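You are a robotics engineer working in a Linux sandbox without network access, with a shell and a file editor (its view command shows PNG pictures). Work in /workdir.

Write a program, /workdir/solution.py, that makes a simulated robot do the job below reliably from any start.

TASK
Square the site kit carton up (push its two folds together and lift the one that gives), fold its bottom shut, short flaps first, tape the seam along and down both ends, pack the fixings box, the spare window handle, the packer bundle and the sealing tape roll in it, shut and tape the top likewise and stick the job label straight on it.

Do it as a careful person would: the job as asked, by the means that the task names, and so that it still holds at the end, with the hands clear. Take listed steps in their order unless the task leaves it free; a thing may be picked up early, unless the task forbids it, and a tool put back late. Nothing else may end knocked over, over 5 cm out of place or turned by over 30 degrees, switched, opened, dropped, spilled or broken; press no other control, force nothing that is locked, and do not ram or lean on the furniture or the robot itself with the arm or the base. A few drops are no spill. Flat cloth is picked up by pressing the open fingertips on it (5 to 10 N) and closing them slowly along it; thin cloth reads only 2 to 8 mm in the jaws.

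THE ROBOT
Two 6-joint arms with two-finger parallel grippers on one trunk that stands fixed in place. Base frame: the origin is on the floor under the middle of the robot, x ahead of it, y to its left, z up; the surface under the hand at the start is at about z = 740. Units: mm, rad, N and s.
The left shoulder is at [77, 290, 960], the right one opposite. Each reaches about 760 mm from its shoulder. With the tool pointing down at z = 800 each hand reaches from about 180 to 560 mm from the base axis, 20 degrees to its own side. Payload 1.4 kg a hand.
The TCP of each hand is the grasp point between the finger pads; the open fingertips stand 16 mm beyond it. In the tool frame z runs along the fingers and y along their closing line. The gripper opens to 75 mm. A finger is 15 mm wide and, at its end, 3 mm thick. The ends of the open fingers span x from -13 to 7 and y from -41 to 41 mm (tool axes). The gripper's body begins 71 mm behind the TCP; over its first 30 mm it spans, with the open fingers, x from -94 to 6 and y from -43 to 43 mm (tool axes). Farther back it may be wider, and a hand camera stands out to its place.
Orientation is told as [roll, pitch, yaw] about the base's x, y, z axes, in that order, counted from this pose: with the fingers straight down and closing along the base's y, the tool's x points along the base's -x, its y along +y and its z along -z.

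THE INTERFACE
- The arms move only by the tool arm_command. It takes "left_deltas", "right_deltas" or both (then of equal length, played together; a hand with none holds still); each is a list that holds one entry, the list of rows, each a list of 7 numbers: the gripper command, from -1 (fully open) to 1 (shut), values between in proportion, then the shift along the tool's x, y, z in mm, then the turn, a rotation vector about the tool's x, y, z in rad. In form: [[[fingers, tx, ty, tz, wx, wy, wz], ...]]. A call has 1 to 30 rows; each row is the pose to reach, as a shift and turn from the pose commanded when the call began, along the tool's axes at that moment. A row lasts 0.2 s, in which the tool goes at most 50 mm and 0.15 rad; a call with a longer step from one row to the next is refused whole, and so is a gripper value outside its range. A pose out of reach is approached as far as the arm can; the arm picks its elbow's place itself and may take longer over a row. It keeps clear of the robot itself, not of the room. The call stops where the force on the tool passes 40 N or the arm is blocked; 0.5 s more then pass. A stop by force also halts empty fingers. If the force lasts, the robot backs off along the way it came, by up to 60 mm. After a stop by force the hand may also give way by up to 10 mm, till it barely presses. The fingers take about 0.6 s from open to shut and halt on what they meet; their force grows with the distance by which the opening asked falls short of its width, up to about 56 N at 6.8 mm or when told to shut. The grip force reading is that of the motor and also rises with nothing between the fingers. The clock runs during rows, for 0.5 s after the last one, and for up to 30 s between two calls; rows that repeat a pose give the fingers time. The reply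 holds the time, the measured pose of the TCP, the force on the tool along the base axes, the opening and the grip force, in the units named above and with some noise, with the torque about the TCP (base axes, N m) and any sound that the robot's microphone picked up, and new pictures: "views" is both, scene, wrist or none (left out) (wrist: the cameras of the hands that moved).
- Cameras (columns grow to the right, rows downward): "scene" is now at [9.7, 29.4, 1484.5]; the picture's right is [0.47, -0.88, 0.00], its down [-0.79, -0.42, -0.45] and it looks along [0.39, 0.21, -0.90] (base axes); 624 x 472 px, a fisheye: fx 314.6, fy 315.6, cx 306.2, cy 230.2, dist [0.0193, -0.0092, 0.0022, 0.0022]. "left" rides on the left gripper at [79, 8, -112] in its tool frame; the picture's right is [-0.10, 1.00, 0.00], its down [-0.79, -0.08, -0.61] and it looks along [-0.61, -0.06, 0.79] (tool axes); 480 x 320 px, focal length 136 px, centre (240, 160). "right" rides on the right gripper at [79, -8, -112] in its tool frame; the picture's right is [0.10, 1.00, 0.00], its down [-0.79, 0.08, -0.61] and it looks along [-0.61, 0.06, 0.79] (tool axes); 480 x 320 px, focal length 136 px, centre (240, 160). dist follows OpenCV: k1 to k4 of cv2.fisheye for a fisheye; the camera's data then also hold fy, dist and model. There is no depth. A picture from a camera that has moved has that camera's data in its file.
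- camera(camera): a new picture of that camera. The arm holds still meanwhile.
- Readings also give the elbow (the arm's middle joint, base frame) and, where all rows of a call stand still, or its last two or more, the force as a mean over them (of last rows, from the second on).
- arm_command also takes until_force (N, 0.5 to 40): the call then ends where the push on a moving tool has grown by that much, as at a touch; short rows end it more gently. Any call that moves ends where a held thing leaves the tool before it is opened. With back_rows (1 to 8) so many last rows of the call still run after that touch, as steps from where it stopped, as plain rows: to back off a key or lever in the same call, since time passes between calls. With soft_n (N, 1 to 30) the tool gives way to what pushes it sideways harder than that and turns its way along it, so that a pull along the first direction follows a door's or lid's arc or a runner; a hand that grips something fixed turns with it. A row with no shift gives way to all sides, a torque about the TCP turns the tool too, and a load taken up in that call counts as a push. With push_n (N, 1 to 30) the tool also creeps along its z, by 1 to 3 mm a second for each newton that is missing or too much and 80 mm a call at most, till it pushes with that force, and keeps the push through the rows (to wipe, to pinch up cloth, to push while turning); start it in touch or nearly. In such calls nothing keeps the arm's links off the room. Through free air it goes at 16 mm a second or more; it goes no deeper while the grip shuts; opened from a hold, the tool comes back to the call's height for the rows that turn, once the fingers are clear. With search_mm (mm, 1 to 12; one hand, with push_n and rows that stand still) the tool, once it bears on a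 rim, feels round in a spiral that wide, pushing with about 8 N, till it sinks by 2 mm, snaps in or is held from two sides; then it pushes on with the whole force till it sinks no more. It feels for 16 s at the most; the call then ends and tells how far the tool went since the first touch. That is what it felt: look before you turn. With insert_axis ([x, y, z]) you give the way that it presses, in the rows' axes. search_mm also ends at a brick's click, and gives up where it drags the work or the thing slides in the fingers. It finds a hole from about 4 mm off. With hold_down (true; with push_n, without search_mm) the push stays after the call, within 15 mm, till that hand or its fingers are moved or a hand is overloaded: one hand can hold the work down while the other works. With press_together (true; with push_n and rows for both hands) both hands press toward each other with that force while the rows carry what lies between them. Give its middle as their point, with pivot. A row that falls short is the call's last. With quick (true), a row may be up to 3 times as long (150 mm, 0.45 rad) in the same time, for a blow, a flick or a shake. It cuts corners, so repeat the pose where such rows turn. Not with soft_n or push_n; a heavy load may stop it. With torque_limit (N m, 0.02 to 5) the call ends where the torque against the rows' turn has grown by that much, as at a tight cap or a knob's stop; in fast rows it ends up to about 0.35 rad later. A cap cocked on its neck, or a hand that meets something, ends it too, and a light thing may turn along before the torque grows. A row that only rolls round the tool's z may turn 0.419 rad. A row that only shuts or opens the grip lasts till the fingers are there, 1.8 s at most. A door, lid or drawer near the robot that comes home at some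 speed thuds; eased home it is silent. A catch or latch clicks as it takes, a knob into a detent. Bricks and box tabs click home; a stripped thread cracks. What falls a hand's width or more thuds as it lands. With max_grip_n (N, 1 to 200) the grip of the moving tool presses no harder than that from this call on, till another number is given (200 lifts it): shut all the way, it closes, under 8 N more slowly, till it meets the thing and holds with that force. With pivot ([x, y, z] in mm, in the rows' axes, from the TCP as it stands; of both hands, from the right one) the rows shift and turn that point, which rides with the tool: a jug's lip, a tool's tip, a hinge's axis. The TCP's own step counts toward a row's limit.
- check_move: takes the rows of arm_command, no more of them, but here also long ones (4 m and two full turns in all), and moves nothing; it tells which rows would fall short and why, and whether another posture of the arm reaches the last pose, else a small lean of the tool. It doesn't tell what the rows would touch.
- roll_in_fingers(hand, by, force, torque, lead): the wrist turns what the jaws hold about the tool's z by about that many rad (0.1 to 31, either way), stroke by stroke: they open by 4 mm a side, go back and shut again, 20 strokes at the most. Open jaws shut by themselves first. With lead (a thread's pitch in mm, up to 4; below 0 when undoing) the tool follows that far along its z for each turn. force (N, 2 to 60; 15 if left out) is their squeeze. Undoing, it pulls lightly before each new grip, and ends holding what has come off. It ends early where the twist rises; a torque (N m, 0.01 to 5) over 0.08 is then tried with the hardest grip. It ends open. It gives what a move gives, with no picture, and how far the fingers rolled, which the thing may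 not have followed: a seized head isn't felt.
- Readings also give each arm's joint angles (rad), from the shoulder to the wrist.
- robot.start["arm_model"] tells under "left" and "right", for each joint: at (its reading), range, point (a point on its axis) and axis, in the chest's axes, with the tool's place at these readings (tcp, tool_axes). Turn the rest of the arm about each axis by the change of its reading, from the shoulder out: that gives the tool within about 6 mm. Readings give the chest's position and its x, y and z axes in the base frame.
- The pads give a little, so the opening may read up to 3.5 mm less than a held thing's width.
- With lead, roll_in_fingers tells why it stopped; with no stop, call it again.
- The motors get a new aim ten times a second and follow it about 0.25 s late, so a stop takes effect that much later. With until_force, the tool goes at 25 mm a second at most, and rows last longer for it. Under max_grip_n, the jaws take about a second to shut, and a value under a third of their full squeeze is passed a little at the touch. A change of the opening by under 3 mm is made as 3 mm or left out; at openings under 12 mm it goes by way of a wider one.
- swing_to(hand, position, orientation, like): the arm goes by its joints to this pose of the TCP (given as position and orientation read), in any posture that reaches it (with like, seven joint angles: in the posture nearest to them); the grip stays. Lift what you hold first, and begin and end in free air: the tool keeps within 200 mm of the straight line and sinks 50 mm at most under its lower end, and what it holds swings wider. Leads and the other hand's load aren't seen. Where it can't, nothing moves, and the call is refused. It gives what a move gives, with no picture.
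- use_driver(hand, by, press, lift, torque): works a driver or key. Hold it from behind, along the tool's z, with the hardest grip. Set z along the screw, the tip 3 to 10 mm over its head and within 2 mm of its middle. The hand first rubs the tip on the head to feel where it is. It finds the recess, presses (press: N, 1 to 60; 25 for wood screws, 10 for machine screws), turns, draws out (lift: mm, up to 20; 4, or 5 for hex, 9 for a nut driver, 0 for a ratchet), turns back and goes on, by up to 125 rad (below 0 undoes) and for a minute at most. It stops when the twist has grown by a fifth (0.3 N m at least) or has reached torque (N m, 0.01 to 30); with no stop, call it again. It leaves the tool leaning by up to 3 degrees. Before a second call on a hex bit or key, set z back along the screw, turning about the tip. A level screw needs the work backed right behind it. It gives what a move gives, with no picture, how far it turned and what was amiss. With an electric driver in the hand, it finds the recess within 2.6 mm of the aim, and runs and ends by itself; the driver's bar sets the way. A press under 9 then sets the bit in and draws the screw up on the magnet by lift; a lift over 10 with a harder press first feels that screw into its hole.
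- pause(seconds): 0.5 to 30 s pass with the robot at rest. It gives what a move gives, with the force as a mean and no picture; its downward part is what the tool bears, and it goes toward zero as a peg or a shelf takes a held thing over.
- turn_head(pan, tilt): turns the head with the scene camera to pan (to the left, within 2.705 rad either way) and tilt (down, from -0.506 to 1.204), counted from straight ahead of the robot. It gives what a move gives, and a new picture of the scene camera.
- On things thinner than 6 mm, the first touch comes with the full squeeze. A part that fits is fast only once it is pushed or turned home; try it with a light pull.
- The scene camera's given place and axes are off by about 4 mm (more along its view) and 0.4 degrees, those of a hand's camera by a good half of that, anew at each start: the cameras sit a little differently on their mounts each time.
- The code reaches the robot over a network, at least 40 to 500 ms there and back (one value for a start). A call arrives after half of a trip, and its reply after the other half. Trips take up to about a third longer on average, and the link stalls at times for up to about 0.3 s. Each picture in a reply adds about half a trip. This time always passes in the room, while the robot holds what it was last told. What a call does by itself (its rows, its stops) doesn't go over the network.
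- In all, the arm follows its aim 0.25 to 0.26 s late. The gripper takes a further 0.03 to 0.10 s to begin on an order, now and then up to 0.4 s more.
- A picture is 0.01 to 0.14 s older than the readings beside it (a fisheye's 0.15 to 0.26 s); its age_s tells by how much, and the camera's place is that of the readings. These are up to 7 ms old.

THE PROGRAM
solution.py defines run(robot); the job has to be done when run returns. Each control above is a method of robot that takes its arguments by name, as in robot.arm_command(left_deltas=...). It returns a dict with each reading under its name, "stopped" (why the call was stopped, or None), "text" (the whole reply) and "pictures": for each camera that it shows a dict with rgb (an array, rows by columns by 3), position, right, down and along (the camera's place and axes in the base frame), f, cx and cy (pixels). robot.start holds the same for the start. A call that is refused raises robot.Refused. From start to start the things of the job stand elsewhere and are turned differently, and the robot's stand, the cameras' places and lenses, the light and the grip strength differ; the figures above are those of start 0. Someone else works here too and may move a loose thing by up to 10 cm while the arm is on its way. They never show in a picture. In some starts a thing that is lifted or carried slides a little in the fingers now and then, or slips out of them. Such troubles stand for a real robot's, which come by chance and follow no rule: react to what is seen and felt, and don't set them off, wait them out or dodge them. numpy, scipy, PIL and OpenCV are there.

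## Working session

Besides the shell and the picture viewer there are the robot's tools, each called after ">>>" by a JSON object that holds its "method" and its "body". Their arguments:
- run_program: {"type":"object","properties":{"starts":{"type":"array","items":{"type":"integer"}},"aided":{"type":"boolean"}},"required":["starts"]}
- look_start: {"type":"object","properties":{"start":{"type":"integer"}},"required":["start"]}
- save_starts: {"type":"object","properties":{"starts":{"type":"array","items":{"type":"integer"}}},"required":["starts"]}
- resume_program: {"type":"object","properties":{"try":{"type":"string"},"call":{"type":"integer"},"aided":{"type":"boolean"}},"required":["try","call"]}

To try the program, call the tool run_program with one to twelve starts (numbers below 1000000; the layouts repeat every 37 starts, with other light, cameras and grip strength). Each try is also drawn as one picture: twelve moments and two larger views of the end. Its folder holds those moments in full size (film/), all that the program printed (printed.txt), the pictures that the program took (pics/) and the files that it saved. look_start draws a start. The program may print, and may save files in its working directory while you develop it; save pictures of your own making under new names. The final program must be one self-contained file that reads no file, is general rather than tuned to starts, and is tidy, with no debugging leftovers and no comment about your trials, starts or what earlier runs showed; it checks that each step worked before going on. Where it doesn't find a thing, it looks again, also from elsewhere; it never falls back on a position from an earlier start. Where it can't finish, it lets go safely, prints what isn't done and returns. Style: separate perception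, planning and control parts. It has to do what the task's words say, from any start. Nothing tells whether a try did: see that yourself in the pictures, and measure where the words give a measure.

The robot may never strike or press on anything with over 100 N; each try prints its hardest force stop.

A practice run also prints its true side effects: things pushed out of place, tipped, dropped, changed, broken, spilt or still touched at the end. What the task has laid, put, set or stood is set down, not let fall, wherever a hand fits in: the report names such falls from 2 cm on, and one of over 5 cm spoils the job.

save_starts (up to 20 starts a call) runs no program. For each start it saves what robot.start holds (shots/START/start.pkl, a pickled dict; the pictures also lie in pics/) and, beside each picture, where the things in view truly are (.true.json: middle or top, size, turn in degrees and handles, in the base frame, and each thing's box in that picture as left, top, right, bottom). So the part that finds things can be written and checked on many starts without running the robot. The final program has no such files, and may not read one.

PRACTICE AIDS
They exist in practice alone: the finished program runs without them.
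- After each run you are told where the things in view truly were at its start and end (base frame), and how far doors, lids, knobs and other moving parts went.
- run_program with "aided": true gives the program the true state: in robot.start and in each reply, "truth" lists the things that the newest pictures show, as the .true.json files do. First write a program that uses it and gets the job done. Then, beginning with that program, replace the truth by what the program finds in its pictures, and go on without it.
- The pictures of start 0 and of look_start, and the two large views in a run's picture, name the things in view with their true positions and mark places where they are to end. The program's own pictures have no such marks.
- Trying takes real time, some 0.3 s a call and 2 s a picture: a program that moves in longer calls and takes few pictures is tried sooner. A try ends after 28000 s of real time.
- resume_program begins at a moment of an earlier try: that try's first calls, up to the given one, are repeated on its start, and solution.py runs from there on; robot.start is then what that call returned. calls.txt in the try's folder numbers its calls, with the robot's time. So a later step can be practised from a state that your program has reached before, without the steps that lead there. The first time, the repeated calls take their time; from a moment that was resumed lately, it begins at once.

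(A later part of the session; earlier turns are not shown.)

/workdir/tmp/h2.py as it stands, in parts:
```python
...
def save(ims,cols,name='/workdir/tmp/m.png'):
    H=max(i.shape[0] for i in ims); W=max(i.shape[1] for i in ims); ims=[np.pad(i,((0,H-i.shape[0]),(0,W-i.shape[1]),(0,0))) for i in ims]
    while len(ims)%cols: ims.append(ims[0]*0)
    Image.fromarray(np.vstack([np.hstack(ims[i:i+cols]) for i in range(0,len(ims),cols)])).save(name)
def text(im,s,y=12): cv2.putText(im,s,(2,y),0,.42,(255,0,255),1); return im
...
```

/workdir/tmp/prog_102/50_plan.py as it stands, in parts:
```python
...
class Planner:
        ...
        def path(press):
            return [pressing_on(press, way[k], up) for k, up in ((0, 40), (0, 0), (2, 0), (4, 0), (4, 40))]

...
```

View /workdir/tmp/end103_0.png

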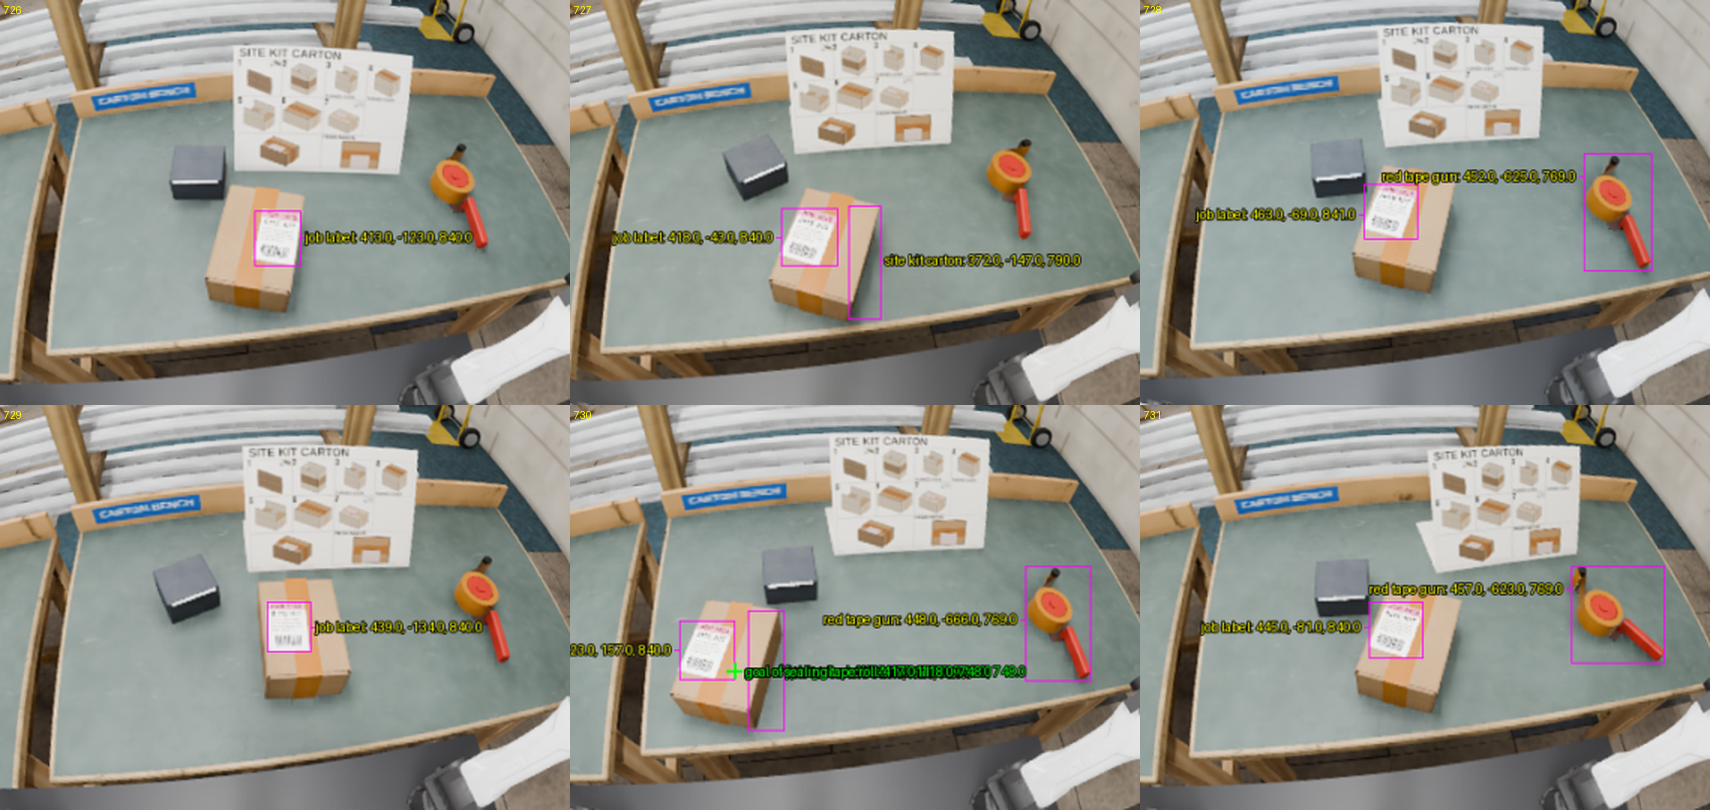

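View /workdir/tmp/end103_1.png

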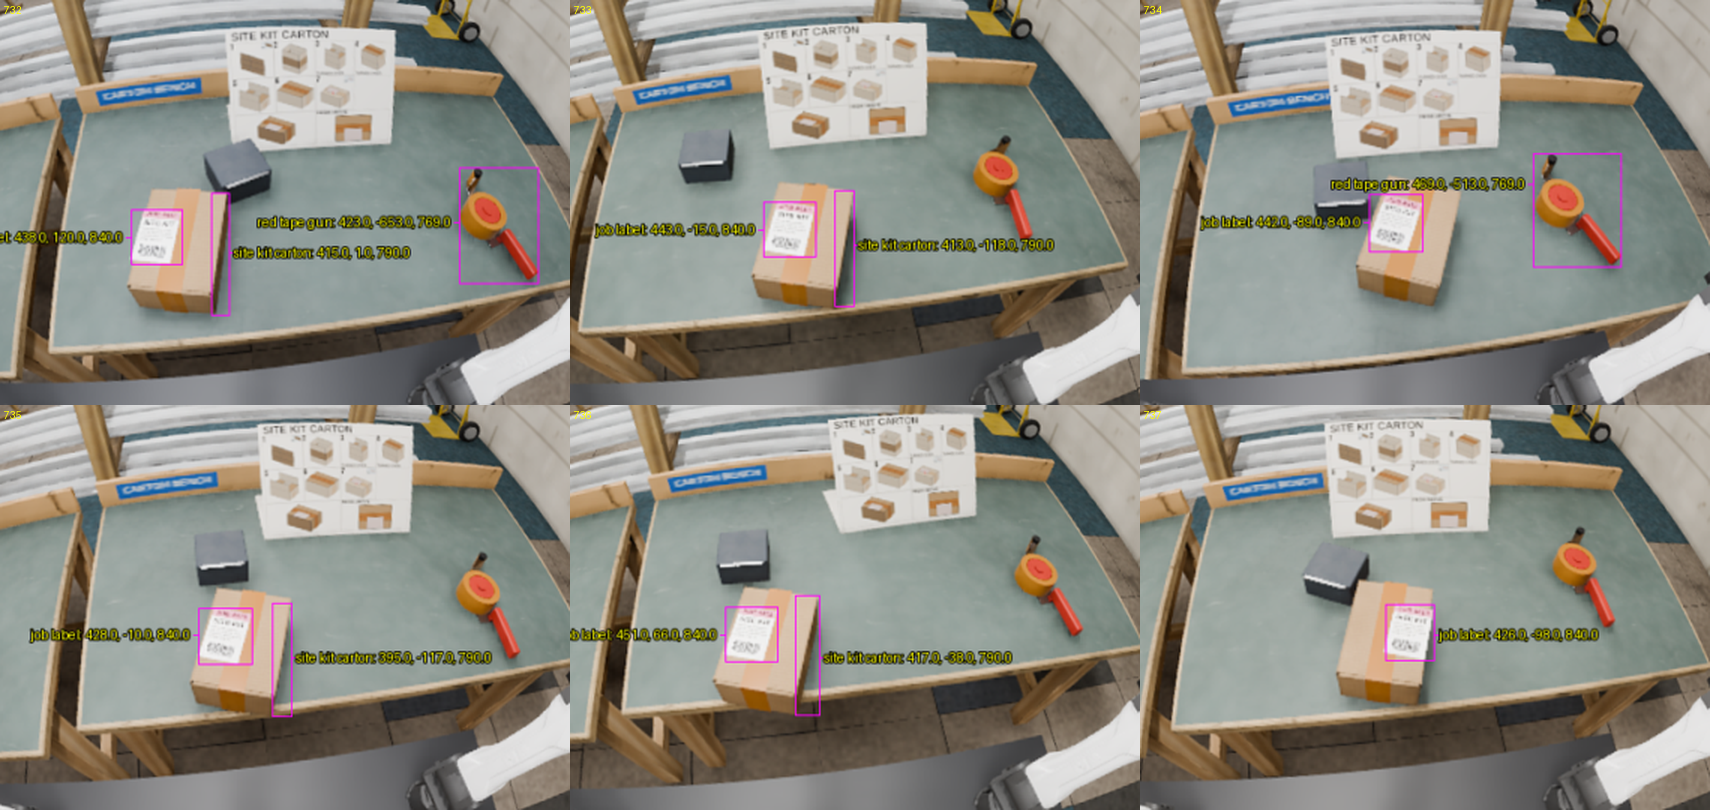

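```bash
cd /workdir; for s in $(seq 726 737); do echo "== $s: $(cat runs/103_start$s/printed.txt | tr '\n' '|')"; ls runs/103_start$s/pics | grep png | grep -v scene | sort -n | tr '\n' ' '; echo; done; head -5 runs/103_start728/calls.txt; grep -n "def check_tape\|def .*tape\|def .*inspect\|def .*tail" solution.py
```

```text
== 726: The carton is packed, taped and labelled.|
000_left.png 000_right.png 008_left.png 010_left.png 013_left.png 015_left.png 018_left.png 024_right.png 026_right.png 029_right.png 031_right.png 034_right.png 042_left.png 072_left.png 100_left.png 127_left.png 326_right.png 351_right.png 537_left.png 563_left.png 589_left.png 616_left.png 750_right.png 968_right.png 
== 727: Trouble: the packer bundle is not in the jaws.|The carton is packed, taped and labelled.|
000_left.png 000_right.png 008_left.png 010_left.png 013_left.png 016_left.png 019_left.png 025_right.png 027_right.png 030_right.png 033_right.png 036_right.png 044_left.png 073_left.png 101_left.png 299_right.png 324_right.png 507_left.png 533_left.png 558_left.png 573_left.png 612_left.png 745_right.png 972_right.png 
== 728: Trouble: the window handle is not in the jaws.|Trouble: stopped in row 3 (left hand): the held thing left the tool; the commanded pose is now the measured one.|Trouble: the window handle is not in the jaws.|The carton is packed, taped and labelled.|
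000_left.png 000_right.png 008_left.png 010_left.png 013_left.png 016_left.png 019_left.png 025_right.png 027_right.png 030_right.png 033_right.png 036_right.png 044_left.png 074_left.png 091_left.png 113_left.png 140_left.png 195_left.png 213_left.png 388_right.png 413_right.png 608_left.png 634_left.png 659_left.png 684_left.png 819_right.png 1026_right.png 
== 729: Trouble: stopped in row 5 (right hand): the held thing left the tool; the commanded pose is now the measured one.|The carton is packed, taped and labelled.|
000_left.png 000_right.png 008_left.png 010_left.png 013_left.png 015_left.png 018_left.png 024_right.png 026_right.png 029_right.png 031_right.png 034_right.png 042_left.png 072_right.png 107_left.png 135_left.png 338_right.png 363_right.png 564_left.png 587_left.png 614_left.png 639_left.png 771_right.png 790_right.png 1022_right.png 
== 730: The carton is packed, taped and labelled.|
000_left.png 000_right.png 008_left.png 010_left.png 013_left.png 015_left.png 018_left.png 024_right.png 026_right.png 029_right.png 031_right.png 034_right.png 043_left.png 075_right.png 105_left.png 131_left.png 309_right.png 334_right.png 508_left.png 533_left.png 559_left.png 586_left.png 717_right.png 930_right.png 
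== 731: The carton is packed, taped and labelled.|
000_left.png 000_right.png 008_left.png 010_left.png 013_left.png 016_left.png 019_left.png 025_right.png 027_right.png 030_right.png 033_right.png 036_right.png 044_left.png 075_left.png 104_left.png 130_left.png 329_right.png 538_left.png 562_left.png 586_left.png 610_left.png 764_right.png 
== 732: The carton is packed, taped and labelled.|
000_left.png 000_right.png 008_left.png 010_left.png 013_left.png 015_left.png 018_left.png 024_right.png 026_right.png 029_right.png 031_right.png 034_right.png 042_left.png 073_left.png 101_left.png 127_left.png 330_right.png 513_left.png 539_left.png 564_left.png 589_left.png 719_right.png 
== 733: The carton is packed, taped and labelled.|
000_left.png 000_right.png 008_left.png 010_left.png 013_left.png 015_left.png 018_left.png 024_right.png 026_right.png 029_right.png 031_right.png 034_right.png 042_left.png 071_left.png 099_left.png 126_left.png 154_left.png 346_right.png 371_right.png 570_left.png 593_left.png 618_left.png 643_left.png 770_right.png 981_right.png 
== 734: Trouble: the right hand finds no free way.|The carton is packed, taped and labelled.|
000_left.png 000_right.png 008_left.png 010_left.png 013_left.png 015_left.png 018_left.png 024_right.png 026_right.png 029_right.png 031_right.png 034_right.png 042_left.png 072_left.png 099_left.png 320_right.png 345_right.png 567_left.png 593_left.png 619_left.png 644_left.png 812_right.png 1029_right.png 
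== 735: Trouble: stopped in row 5 (right hand): the held thing left the tool; the commanded pose is now the measured one.|The carton is packed, taped and labelled.|
000_left.png 000_right.png 008_left.png 010_left.png 013_left.png 015_left.png 018_left.png 024_right.png 026_right.png 029_right.png 031_right.png 034_right.png 043_left.png 073_left.png 102_right.png 132_left.png 159_left.png 184_left.png 381_right.png 407_right.png 427_right.png 627_left.png 654_left.png 679_left.png 705_left.png 838_right.png 1049_right.png 
== 736: Trouble: stopped in row 17 (left hand): the arm was blocked; the commanded pose is now the measured one.|The carton is packed, taped and labelled.|
000_left.png 000_right.png 008_left.png 010_left.png 013_left.png 015_left.png 018_left.png 024_right.png 026_right.png 029_right.png 031_right.png 034_right.png 042_left.png 073_left.png 102_left.png 132_right.png 161_left.png 369_right.png 391_right.png 591_left.png 617_left.png 642_left.png 666_left.png 783_right.png 1004_right.png 
== 737: Trouble: stopped in row 5 (right hand): the held thing left the tool; the commanded pose is now the measured one.|The carton is packed, taped and labelled.|
000_left.png 000_right.png 008_left.png 010_left.png 013_left.png 015_left.png 018_left.png 024_right.png 026_right.png 029_right.png 031_right.png 034_right.png 041_left.png 071_left.png 101_left.png 126_left.png 153_left.png 346_right.png 369_right.png 388_right.png 586_left.png 611_left.png 659_left.png 686_left.png 830_right.png 1043_right.png 
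1 1.5 s swing_to
2 3.5 s swing_to
3 5.1 s turn_head
4 5.7 s camera
5 6.3 s camera
978:def tape_share(picture, carton):
3103:    def taped(self):
3108:    def tape(self):
```

```bash
cd /workdir; sed -n 970,1010p solution.py; sed -n 3020,3280p solution.py
```

```text
                             key=lambda fitted: fitted[1].support)
        if fits(fit) and score > 0.45:
            found.append(Choice(fit.support + 0.12 * lid_evidence(picture, thing), thing))
    enough = max(choice.merit for choice in found) - 0.15
    return max((choice for choice in found if choice.merit >= enough),
               key=lambda choice: cover(picture, choice.option) if choice.option else 0)


def tape_share(picture, carton):
    """The share of the seam, and of the strip down the near end, that has the tape's deeper orange."""
    def share(places):
        rows = np.array([[point(rim(carton), x, y, z) for y in (-10, 10, -48, 48)] for x, z in places])
        rgb = sample(picture.rgb / picture.tint, picture.camera.project(rows))
        paleness = rgb[..., 2] / (rgb[..., 0] + 1e-3)
        return np.mean(paleness[:, :2].max(1) < 0.92 * paleness[:, 2:].mean(1))

    return share((x, CARD) for x in range(-100, 101, 10)), share((-TO_END, z) for z in range(-26, -13, 3))


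def find_label(picture, frame):
    """Where a label lies that should lie in a level frame, and how well it fits there."""
    height = frame.p[2] - TABLE
    kind = rigid("label", EITHER_END, cuboid("white", (-LABEL_LENGTH / 2, LABEL_LENGTH / 2),
                                             (-LABEL_WIDTH / 2, LABEL_WIDTH / 2), (height, height + 0.5)))
    return refine([picture], Thing(kind, spot_of(frame)), [], 15.0, 12.0)


# --------------------------------------------------------------------------------------
# Planning: how the hands work on the things
# --------------------------------------------------------------------------------------

NO_FORCE = np.zeros(3)


class Aim(namedtuple("Aim", "pose force at", defaults=[NO_FORCE, None])):
    """A pose of the tool in which it pushes with a force at a point, by default at the TCP."""

    @property
    def point(self):
        return self.pose.p if self.at is None else self.at

    def turn_bottom_up(self):
        for _ in range(4):
            carton = self.square()
            if carton.kind is UPSIDE_DOWN:
                return
            self.shift(self.plan.stand_up(carton))
        raise Trouble("the carton does not stand up")

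    def turn_upright(self):
        for _ in range(7):
            carton = self.look()
            if carton.kind is UPRIGHT:
                return
            self.shift(self.plan.tip_upright(carton) if carton.kind is ON_END else self.plan.tip_on_end(carton))
        raise Trouble("the carton does not turn over")

    def fold_short_flaps(self):
        carton = self.bring(Planner.folding_spot)
        self.approach({hand: on_short_flap(hand, carton, 0, gap=22) for hand in SIDE})
        carton = self.confirm(carton)
        self.maybe = [carton._replace(angles=(85.0, 85.0, *carton.angles[2:]))]
        angles = np.linspace(0, OVERBEND[carton.kind], 13)
        expect(self.skills.bend_flaps(on_short_flap, carton, angles, 30), "the short flaps do not go down")
        self.things["carton"] = self.maybe.pop()

    def crease(self, carton, side):
        def start():
            return carton.angles[2 if side > 0 else 3]

        crease = self.plan.crease(carton, side).option_or("a long flap is out of reach")
        self.approach({crease.hand: creasing(crease, carton, start(), 55)}, 44.0)
        carton = self.confirm(carton)
        rests = (CREASE_REST, carton.angles[3]) if side > 0 else (carton.angles[2], CREASE_REST)
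        self.things["carton"] = carton._replace(angles=(*carton.angles[:2], *rests))
        self.skills.crease(crease, carton, start())

    def fold_long_flaps(self):
        if min(self.look().angles[:2]) < 70:
            self.fold_short_flaps()
        carton = self.bring(Planner.taping_spot)
        for side in uncreased(carton):
            self.crease(carton, side)
            carton = self.look()
        start = min(carton.angles[2:])
        self.approach({hand: on_long_flap(hand, carton, start, gap=25) for hand in SIDE})
        carton = self.confirm(carton)
        if not self.skills.bend_flaps(on_long_flap, carton, np.linspace(start, 90, 7), 10):
            self.things["carton"] = carton._replace(angles=(60.0, 60.0, *carton.angles[2:]))
            raise Trouble("the long flaps do not go down")
        self.things["carton"] = carton._replace(angles=(88.0, 88.0, LONG_FLAP_REST, LONG_FLAP_REST))

    def move_gun(self, planned):
        """Makes a planned move with the gun, else takes the carton away from it, else drags it nearer."""
        gun, carton = self.things.get(GUN.name), self.things["carton"]
        way = gun and planned(self.plan).option
        away = functools.partial(Planner.spot_off, hidden=gun.spot if gun else stepped(carton.spot, 0, 200))
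        if way or away(self.plan, carton) == carton.spot:
            self.move_thing(way or self.plan.gun_nearer().option_or("the tape gun is out of reach"))
        else:
            self.bring(away)

    def flat_gun(self):
        """Finds the gun, and gets it back onto its plate if it has tumbled."""
        for moves in range(7):
            try:
                if self.look(GUN.name).kind is GUN:
                    return self.things[GUN.name]
            except Unseen:
                if moves > 1:
                    raise
                if GUN.name in self.things:
                    self.lost.append(self.things.pop(GUN.name))
            self.move_gun(Planner.gun_righted)
        raise Trouble("the tape gun is not seen to lie flat")

    def lay_gun_to_hand(self):
        for enough in (0.8, 0.5, 0.5, 0.5, 0.2, 0.2):
            gun = self.flat_gun()
            if self.plan.to_hand(gun) > enough:
                return
            self.move_gun(Planner.gun_to_hand)
        raise Trouble("the tape gun can't be laid to hand")

    def taped(self):
        carton = self.look()
        seam, end = tape_share(self.eyes.head(), carton)
        return min(carton.angles) > 75 and seam > 0.8 and end > 0.5

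    def tape(self):
        if not self.taped():
            self.run_the_gun_over()
            self.withdraw()
            expect(self.taped(), "the tape does not lie along the seam and down the end")

    def run_the_gun_over(self):
        if min(self.things["carton"].angles) < 38:
            self.fold_long_flaps()
        self.lay_gun_to_hand()
        carton = self.bring(Planner.taping_spot)
        self.pick("right", self.things[GUN.name], TAPING_GRASP)
        self.approach({"left": astride_seam(carton, 70)}, WIDE_OPEN)
        carton = self.confirm(carton)
        expect(self.skills.hold_shut(carton, astride_seam) < 20, "the flaps do not stay down")
        carton = self.track(carton)
        taping = Taping(self.arms, carton)
        taping.find_carton(self.boxes())
        taping.up_the_far_end()
        taping.over_the_far_edge()
        self.skills.follow({"left": [astride_seam(carton, 0), astride_seam(carton, 35)]})
        self.arms.fingers(left=0.0)
        self.skills.follow({"left": [beside_seam(carton, 45)]}, 12)
        self.skills.hold_shut(carton, beside_seam)
        taping.carton = carton = self.track(carton, 8)
        taping.down_the_near_end(taping.along_the_seam())
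        self.things["carton"], self.maybe = carton._replace(angles=SHUT), [carton]
        expect(taping.cut(), "the tape is not cut")
        self.skills.follow({"left": [beside_seam(carton), beside_seam(carton, 50)]})
        self.arms.rest(self.boxes(), ["left"])

    def get_at(self, kind):
        """Slides the carton aside to move a thing that it may hide or crowd, and back again."""
        self.bring(Planner.spot_aside)
        thing = self.look(kind.name)
        self.move_thing(self.plan.storing(thing).option_or(f"the {kind.name} is out of reach"))
        self.bring(Planner.packing_spot)

    def put_in(self, way):
        carton, kind, height = self.things["carton"], way.thing.kind, OVER_FLAPS - way.target.p[2]
        self.pick(way.hand, way.thing, way.grasp)
        self.arms.travel(way.hand, lofted(way.hand, above(compose(way.target, way.grasp), height)), self.boxes())
        frame, berth = self.confirm(carton).frame, seen_from(carton.frame, way.target)
        self.skills.set_down(way.hand, compose(compose(frame, berth), way.grasp), height,
                             BERTHS[kind].aside * frame.R[:, 1])
        del self.held[way.hand]
        self.packed.append(kind)

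    def pack(self, kind):
        if not self.packed:
            self.bring(Planner.packing_spot)
        for _ in range(4):
            way = None
            with contextlib.suppress(Unseen):
                way = self.look(kind.name) and self.plan.packing(kind)
            if kind in self.packed:
                return
            if way is None:
                self.get_at(kind)
            elif way.target.p[2] == TABLE:
                self.move_thing(way)
            else:
                return self.put_in(way)
        raise Trouble(f"the {kind.name} can't be brought into reach")

    def put_gun_back(self):
        home = self.homes[GUN.name]
        for leeway in (28, 34, 38, 42, 42, 42):
            if near(self.flat_gun().spot, home, leeway, 0.58 * leeway):
                return
            self.move_gun(functools.partial(Planner.gun_home, home=home))
        raise Trouble("the tape gun is not back in its place")

    def take_label(self):
        carton = self.bring(Planner.labelling_spot)
        pinch = self.plan.labelling(carton).option_or("the label is out of reach")
        feeder = self.look(FEEDER.name)
        self.approach({pinch.hand: pinching(pinch, label_frame(feeder), *LABEL_PEEL[0], back=50)}, 32.0)
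        frame = label_frame(self.confirm(feeder))
        self.skills.peel_label(pinch, frame)
        self.approach({pinch.hand: pinching(pinch, compose(rim(carton), pinch.place), *LABEL_LAY[0])})
        left_behind = find_label(self.eyes.head(), frame)[1]
        expect(left_behind.points < 20 or left_behind.support < 0.6, "the label has stayed on its feeder")
        self.pinch = pinch

    def lay_label(self):
        """The other hand presses the label's far part on before the fingers let its end go."""
        pinch, carton = self.pinch, self.things["carton"]
        if self.arms.asked[pinch.hand] > 0:
            return
        if self.arms.at_rest(pinch.hand):
            carton = self.look()
            self.approach({pinch.hand: pinching(pinch, compose(rim(carton), pinch.place), *LABEL_LAY[0])})
        target, other = compose(rim(self.confirm(carton)), pinch.place), OTHER[pinch.hand]
        for way in LABEL_LAY:
            self.arms.settle(pinch.hand, pinching(pinch, target, *way), 2, step=4)
        self.approach({other: on_label(other, carton, target, 35, 50)})
        self.skills.press_label(other, carton, target, 35)
        self.skills.let_label_go(pinch, target)
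        self.skills.follow({other: [on_label(other, carton, target, 35, 50)]})

    def label_on(self, carton):
        target = compose(rim(carton), self.pinch.place)
        label, fit = find_label(self.eyes.head(), target)
        expect(fits(fit), "the label is not seen on the carton")
        return pose_of(label.spot, target.p[2])

    def press_label_on(self):
        carton, hand = self.look(), OTHER[self.pinch.hand]
        label = self.label_on(carton)
        self.approach({hand: on_label(hand, carton, label, 48, 50)})
        for x in range(48, -49, -16):
            self.skills.press_label(hand, carton, label, x)
            self.skills.follow({hand: [on_label(hand, carton, label, x, 22)]})
        carton = self.look()
        skew = wrap(spot_of(self.label_on(carton)).yaw - carton.spot.yaw, 180)
        if abs(skew) > 6:
            print(f"The label has stuck {abs(skew):.0f} degrees askew.")

    def steps(self):
        shutting = (("fold the {} short flaps", self.fold_short_flaps),
                    ("fold the {} long flaps", self.fold_long_flaps), ("tape the {}", self.tape))
        return [("find the things", self.prepare),
                ("make room", self.make_room),
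                ("square the carton up", self.square),
                ("turn its bottom up", self.turn_bottom_up),
                *((what.format("bottom"), step) for what, step in shutting),
                ("turn it upright", self.turn_upright),
                *(("pack the " + kind.name, functools.partial(self.pack, kind)) for kind in CONTENTS),
                *((what.format("top"), step) for what, step in shutting),
                ("take the label", self.take_label),
                ("lay it on the carton", self.lay_label),
                ("press it on", self.press_label_on),
                ("put the tape gun back", self.put_gun_back)]

    def attempt(self, step, patience=4):
        """Runs a step, and after a trouble takes the hands clear and runs it again, with the carton
        elsewhere if an arm is hindered twice. What has only slipped is picked up again more often."""
        def mentions(pattern):
            return sum(bool(re.search(pattern, trouble)) for trouble in troubles)

        troubles, self.shunned = [], []
        while True:
            try:
                if troubles:
                    self.withdraw()
                return step()
            except (Trouble, self.arms.robot.Refused) as trouble:
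                print(f"Trouble: {trouble}.")
                troubles.append(str(trouble))
                if len(troubles) - 0.6 * mentions("left the tool|has slipped") > patience:
                    raise Trouble(troubles[-1]) from None
                if mentions("free way|falls short|blocked|force|reach|no hold|feels nothing") > 1:
                    self.shunned += [self.things["carton"].spot] if "carton" in self.things else []

    def leave(self):
        """Leaves an unfinished job as tidy as it can be left."""
        for step in (self.withdraw, self.put_gun_back) if GUN.name in self.homes else (self.withdraw,):
                self.attempt(step, 1)


def run(robot):
    job = Job(robot)
    steps = job.steps()
    for n, (_, step) in enumerate(steps):
        try:
            job.attempt(step)
        except Exception as trouble:
            job.leave()
            print(f"Stopped because {trouble}. Not done:", "; ".join(name for name, _ in steps[n:]))
            return
    print("The carton is packed, taped and labelled.")
```

```bash
cd /workdir; for s in 728 729 735 737; do echo "== $s"; grep -n -i "left the\|stop\|thud" runs/103_start$s/calls.txt | head -8; done
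```

```text
== 728
== 729
== 735
== 737
```

```bash
cd /workdir; python3 - <<'E'
from PIL import Image, ImageDraw
import glob,os,re
def pics(s,cam): 
    return sorted((int(os.path.basename(f).split('_')[0]),f) for f in glob.glob(f'runs/103_start{s}/pics/*_{cam}.png'))
# bottom: first head picture after the long run of calls without a head picture in the first taping
rows=[]
for s in range(726,738):
    sc=pics(s,'scene')
    left=[n for n,_ in pics(s,'left') if n>400]
    first_pack=left[0]
    gunpick=[n for n,_ in pics(s,'right') if 250<n<first_pack][-1]
    after=[(n,f) for n,f in sc if gunpick<n<first_pack]
    print(s,gunpick,first_pack,[n for n,_ in after])
E
```

```text
726 351 537 [364, 367, 441, 496, 497, 498, 502, 510, 513, 521, 524, 532, 533, 534]
727 324 507 [337, 340, 412, 466, 467, 468, 472, 480, 483, 491, 494, 502, 503, 504]
728 413 608 [426, 429, 502, 556, 557, 558, 562, 570, 573, 581, 584, 592, 593, 596, 604, 605]
729 363 564 [377, 380, 455, 512, 513, 514, 518, 526, 529, 537, 540, 548, 549, 552, 560, 561]
730 334 508 [348, 351, 413, 467, 468, 469, 473, 481, 484, 492, 495, 503, 504, 505]
731 329 538 [343, 346, 426, 485, 486, 487, 491, 499, 503, 511, 514, 522, 523, 526, 534, 535]
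732 330 513 [344, 347, 410, 472, 473, 474, 478, 486, 489, 497, 500, 508, 509, 510]
733 371 570 [384, 387, 462, 518, 519, 520, 524, 532, 535, 543, 546, 554, 555, 558, 566, 567]
734 345 567 [359, 362, 438, 502, 503, 504, 508, 517, 521, 529, 532, 540, 541, 544, 552, 555, 563, 564]
735 427 627 [440, 443, 517, 574, 575, 576, 580, 588, 591, 599, 603, 611, 612, 615, 623, 624]
736 391 591 [404, 407, 482, 537, 538, 539, 543, 551, 554, 562, 566, 574, 575, 579, 587, 588]
737 388 586 [401, 404, 475, 533, 534, 535, 539, 548, 551, 559, 562, 570, 571, 574, 582, 583]
```

```bash
cd /workdir; python3 - <<'E'
from PIL import Image, ImageDraw
import glob,os
def pics(s,cam): 
    return sorted((int(os.path.basename(f).split('_')[0]),f) for f in glob.glob(f'runs/103_start{s}/pics/*_{cam}.png'))
m=Image.new('RGB',(400*4,300*3)); m2=Image.new('RGB',(400*4,300*3))
for i,s in enumerate(range(726,738)):
    sc=pics(s,'scene')
    first_pack=[n for n,_ in pics(s,'left') if n>400][0]
    gunpick=[n for n,_ in pics(s,'right') if 250<n<first_pack][-1]
    after=[(n,f) for n,f in sc if gunpick<n<first_pack]
    im=Image.open(after[4][1]).convert('RGB').crop((150,110,390,290)).resize((400,300),Image.LANCZOS)
    ImageDraw.Draw(im).text((4,4),f'{s} #{after[4][0]}',fill=(255,255,0)); m.paste(im,((i%4)*400,(i//4)*300))
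    im=Image.open(after[9][1]).convert('RGB').crop((130,110,370,290)).resize((400,300),Image.LANCZOS)
    ImageDraw.Draw(im).text((4,4),f'{s} #{after[9][0]}',fill=(255,255,0)); m2.paste(im,((i%4)*400,(i//4)*300))
m.save('tmp/bot103.png'); m2.save('tmp/onend103.png')
E
```

```text
(no output)
```

View /workdir/tmp/bot103.png

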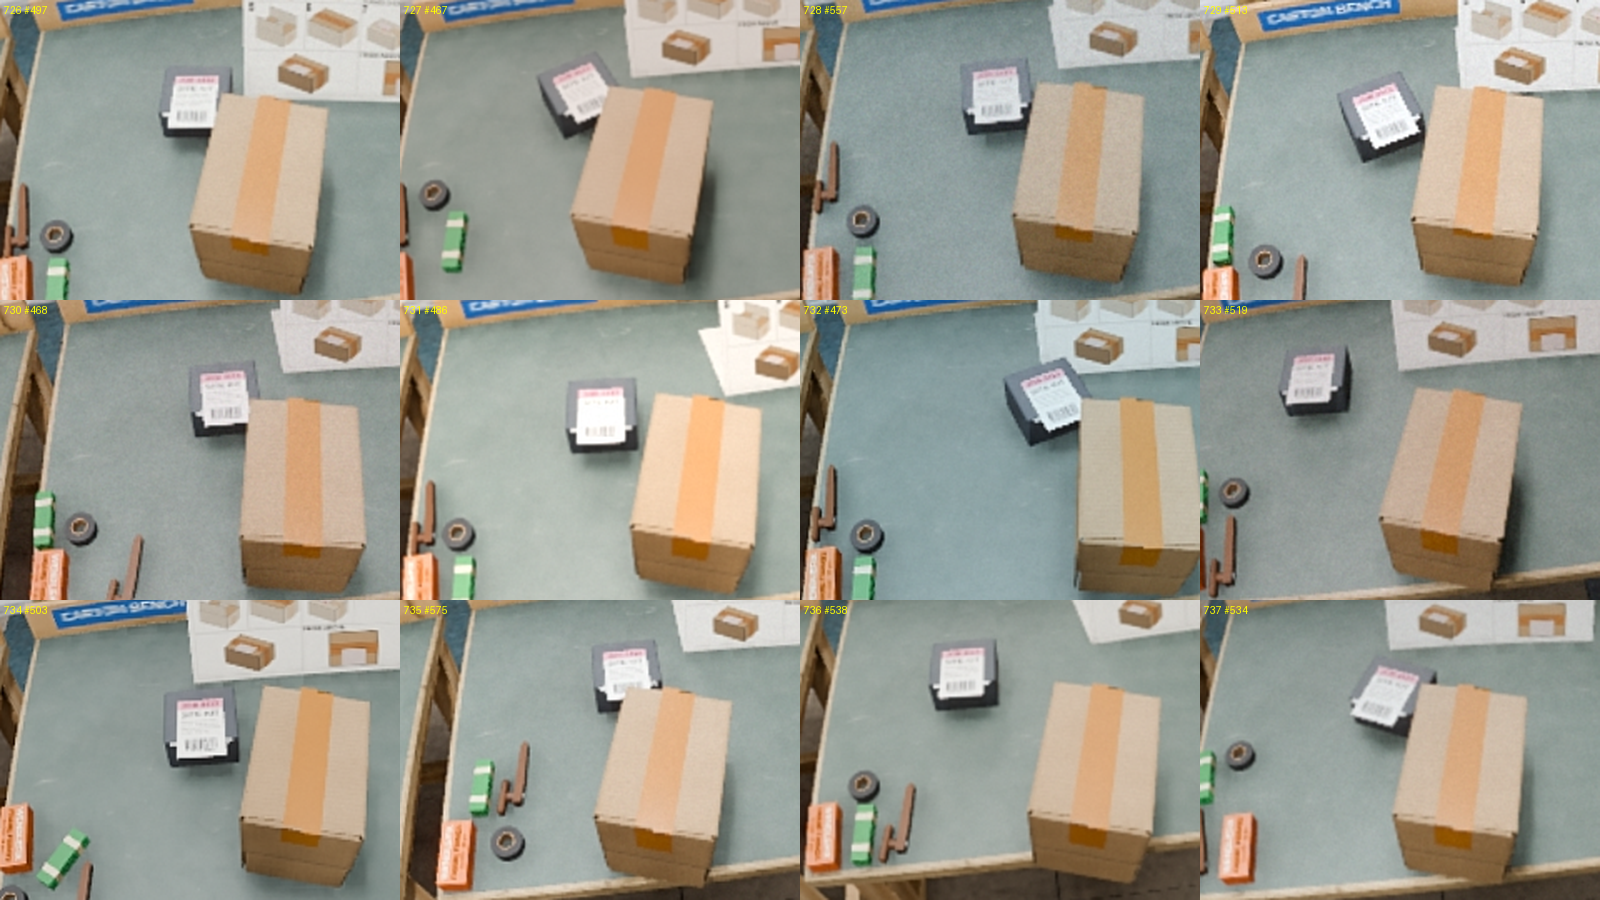

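View /workdir/tmp/onend103.png

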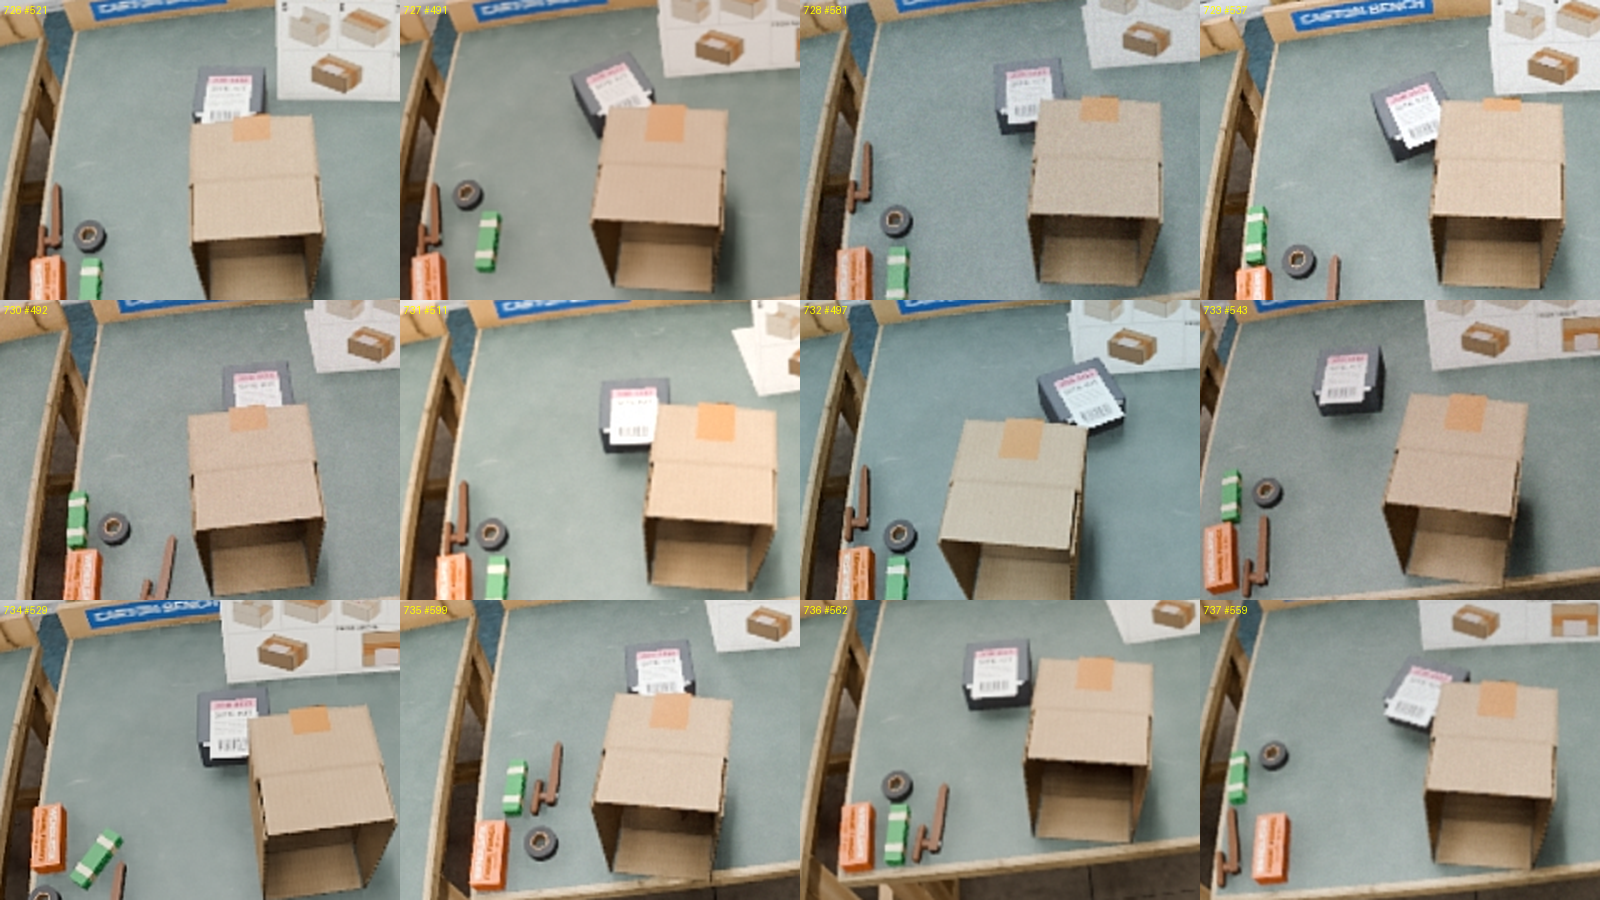

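```bash
cd /workdir; n=$(grep -n "^class Taping" solution.py | cut -d: -f1); sed -n "$n,+215p" solution.py
```

```text
class Taping:
    """Runs the gun's roller over a carton. Where its faces are is felt with the gun itself."""

    END, TOP = TO_END + ROLLER_RADIUS, CARD + ROLLER_RADIUS  # where the roller's middle runs
    PRESS = 7.0
    YIELD = 1.25  # how far the roller reads to be past a wall, in mm for each newton of the push

    def __init__(self, arms, carton):
        self.arms, self.carton = arms, carton
        self.error, self.sunk = np.zeros(3), 0.0

    def aim(self, x, y, z, slope, force=NO_FORCE):
        return with_roller(self.carton, self.error + (x, y, self.TOP + z), slope, force)

    def go(self, x, z, slope, force=NO_FORCE, y=0.0, tries=1, tethered=False):
        """Gives by how much the roller misses its place, in the carton's axes."""
        aim = self.aim(x, y, z, slope, force)
        here = self.arms.settle("right", aim, tries, 2.0 if tries > 1 else 0.0, tethered=tethered)
        return (here - aim.point) @ rim(self.carton).R

    def feel(self, x, z, slope, way, y=0.0, gap=20.0):
        """Finds the face that the roller should meet at a place, coming along a way."""
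        start, R = np.array([x, y, z]) - gap * way, rim(self.carton).R
        self.go(start[0], start[2], slope, y=start[1], tries=3)
        met = self.arms.feel("right", self.aim(*start, slope), R @ way, gap + 25)
        error = (met - self.aim(x, y, z, slope).point) @ R @ way
        self.error += error * way

    def lean(self, x, z, slope, way, forces):
        for force in forces:
            self.go(x, z, slope, force * way)

    def find_carton(self, boxes):
        slope, side = slope_at_side(self.carton), -TO_SIDE - ROLLER[2]
        first = self.aim(80, side - 30, 20, slope) if slope else self.aim(85, 0, 45, 85)
        self.arms.travel("right", first.pose, boxes)
        if slope:
            self.feel(80, -40, slope, Y, side, 25)
            self.error -= 2 * Y
            self.go(80, -40, slope, y=side - 20)
            self.go(80, 30, slope, y=side - 20)
        self.feel(85, 0, 85, -UP)
        self.go(85, 15, 85)
        self.go(self.END + 25, 15, 85)
        self.feel(self.END, -60, 88, -X, gap=25)

    def up_the_far_end(self):
        for press in (self.PRESS, self.PRESS + 2):
            self.arms.heard = ""
            self.lean(self.END, -60, 88, -X, (2, 4.5, press))
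            for z in (-50, -40, -32, -25, -20):
                miss = self.go(self.END, z, 88, -press * X)
            self.error[0] += miss[0] + self.YIELD * press
            self.go(self.END, -20, 88, -3 * X)
            if "rip" in self.arms.heard:
                return
            self.go(self.END, -20, 88)
            self.go(self.END + 12, -60, 88, tries=2)
        raise Trouble("the tape does not take hold")

    def over_the_far_edge(self):
        """The roller has to bear close to the edge, and starts again farther in if it runs off."""
        def bears(x, press):
            ahead, _, up = self.go(x, 0, 85, press * np.array([-0.06, 0, -1]))
            return x + ahead < self.END - 13 and up > -8

        self.go(self.END + 4, 4, 86, tethered=True)
        for x in self.END - np.array([22, 27, 33]):
            self.go(x, 4, 85, tries=4, tethered=True)
            if all(bears(x, press) for press in (2, 4, 5.5, self.PRESS)):
                return self.along_the_seam((36, 50))
            self.arms.trim["right"] = np.zeros(3)
            self.go(self.END + 6, 0, 85, tethered=True)
            self.go(self.END + 6, 14, 85, tethered=True)
        raise Trouble("the roller runs off the carton's edge")

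    def along_the_seam(self, distances=(70, 95, 120, 145, 170, 195, 209, 218, 225)):
        """Gives how far the roller has dropped over the near edge, if it got there early."""
        sunk = []
        for x in self.END - np.array(distances):
            sunk.append(self.go(x, 0, seam_slope(x), -self.PRESS * UP)[2])
            if x < 50 - self.END and sunk[-1] < sunk[-2] - 10:
                self.sunk = sunk[-2]
                return sunk[-2] - sunk[-1]
        self.sunk = sunk[-1]
        return 0.0

    def down_the_near_end(self, dropped):
        slope, first = seam_slope(-self.END), -np.clip(dropped, 20, 40)
        self.error[2] += self.sunk
        if not dropped:
            self.lean(self.END - 225, 0, slope, -UP, (3, 0))
            self.go(-self.END - 11, 2, slope)
        self.feel(-self.END, first, slope, X)
        self.lean(-self.END, first - 1, slope, X, (1.5, 3, 5, self.PRESS))
        for z in np.linspace(first, -60, 5)[1:]:
            self.go(-self.END, z, slope, self.PRESS * X)

    def cut(self):
        """Tilts the blade into the tape."""
        self.arms.heard = ""
        for slope in range(48, 74, 5):
            self.go(-self.END, -60, slope, 5 * X)
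            if "snap" in self.arms.heard:
                break
        self.lean(-self.END, -60, slope, X, (2, 0))
        self.go(-self.END - 30, -50, 50)
        with contextlib.suppress(Trouble):
            self.go(-self.END - 30, -50, 50, y=-70)
        return "snap" in self.arms.heard


# --------------------------------------------------------------------------------------
# The job
# --------------------------------------------------------------------------------------

Held = namedtuple("Held", "thing grasp")  # the thing as it lay before it was picked up


class Workshop:
    """Keeps track of the things, and handles them: it looks, plans, moves and checks."""

    def __init__(self, robot):
        self.arms = Arms(robot)
        self.eyes = Eyes(robot, self.arms)
        self.skills = Skills(self.arms)
        self.bench = None
        self.things = {}  # what lies or stands on the bench, by name
        self.held = {}  # by hand
        self.maybe = []  # what else the carton may have become
        self.lost = []  # things that have slipped or been moved, and are yet to be found
        self.doubted = None  # what last seemed moved; if a clear view finds it unmoved, that counts
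        self.homes = {}  # where each thing was first picked up, by name
        self.shunned = []  # spots of the carton at which the present step has kept going wrong
        self.packed = []

    @property
    def plan(self):
        return Planner(self.bench, self.things, self.shunned)

    def others(self, *names):
        return [thing for name, thing in self.things.items() if name not in names]

    def boxes(self):
        """What the arms keep clear of on their ways."""
        boxes, carton = boxes_of(self.others()) + bench_top(), self.things["carton"]
        if carton.kind is UPRIGHT and any(held.thing.kind in CONTENTS for held in self.held.values()):
            boxes += [box._replace(centre=box.centre + HEADROOM * UP) for box in carton.boxes()]
        return boxes

    def seek(self, expected, picture, anywhere=False):
        """Finds a thing: as it should be, near there, in other shapes, anywhere on the bench, and
        with the head turned. The farther it has to go, the less it asks of the fit."""
        def tries():
            if not anywhere:
                yield 0.78, find(picture, expected, others, 0)
                yield 0.76, find(picture, shapes, others, 130, small)
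                yield 0.76, find(picture, turned, others, 110, turn=4)
            for pan, enough in ((None, 0.62), (0.3, 0.5), (-0.6, 0.5)):
                yield enough, find(self.eyes.head(pan) if pan else picture, middle, others, 660, True)

        kind, best = expected[0].kind, Choice(0.0, None)
        small = kind in CONTENTS + GUN_POSES
        shapes = expected if anywhere else expected + reshaped(expected[-1])
        turned = [thing.moved(thing.spot._replace(yaw=thing.spot.yaw + turn))
                  for thing in expected for turn in range(-42, 43, 12)]
        others = self.others(kind.name)
        middle = [thing.moved(thing.spot._replace(x=self.bench.spot.x - 80, y=self.bench.spot.y))
                  for thing in shapes]
        for enough, found in tries():
            best = found if found.merit > best.merit + 0.05 else best
            if best.merit >= enough - 0.15 * small:
                break
        if best.option is None:
            raise Unseen(kind.name)
        return best.option

    def survey(self):
        for hand in SIDE:
            self.arms.swing(hand, resting(hand))
        self.bench = self.eyes.find_bench()
        picture = self.eyes.head()
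        back = Thing(LEAFLET, self.bench.spot._replace(x=self.bench.spot.x + BENCH_DEPTH / 3))
        self.things[LEAFLET.name] = search(picture, back, [], 250, LEAFLET.yaws)[0]
        for kind in (LYING, GUN, FEEDER, *CONTENTS):
            unplaced = Thing(kind, self.bench.spot, (2.0,) if kind is LYING else ())
            self.things[kind.name] = self.seek([unplaced], picture, anywhere=True)
        if slots_favour(picture, self.things["carton"]) < 0:
            self.things["carton"] = turned_round(self.things["carton"])

    def calibrate(self):
        for hand in SIDE:
            sightings = []
            for pose in viewpoints(hand):
                self.arms.travel(hand, pose, self.boxes())
                sightings.append(self.eyes.sighting(hand))
            self.arms.rest(self.boxes())
            calibration, fit = fit_hand(hand, sightings, [self.bench, *self.others()])
            expect(fit.support > 0.4, f"the {hand} hand's pictures do not agree with the head's")
            self.arms.calibration[hand] = calibration

    def look(self, name="carton"):
        """Finds one thing for sure and the others as far as they show, with the arms out of sight."""
        self.arms.rest(self.boxes())
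        picture = self.eyes.head()
        expected = [self.things["carton"], *self.maybe]
        carton = self.seek(expected, picture)
        if carton.kind is LYING and (is_flat(carton) or is_square(carton)) and all(
                abs(wrap(carton.spot.yaw - thing.spot.yaw)) > 90 for thing in expected):
            carton = turned_round(carton)
        self.things["carton"], self.maybe = carton, []
        for thing in self.lost[:]:
            with contextlib.suppress(Unseen):
                self.find_again(thing, picture)
                self.lost.remove(thing)
        if any(thing.kind.name == name for thing in self.lost):
```

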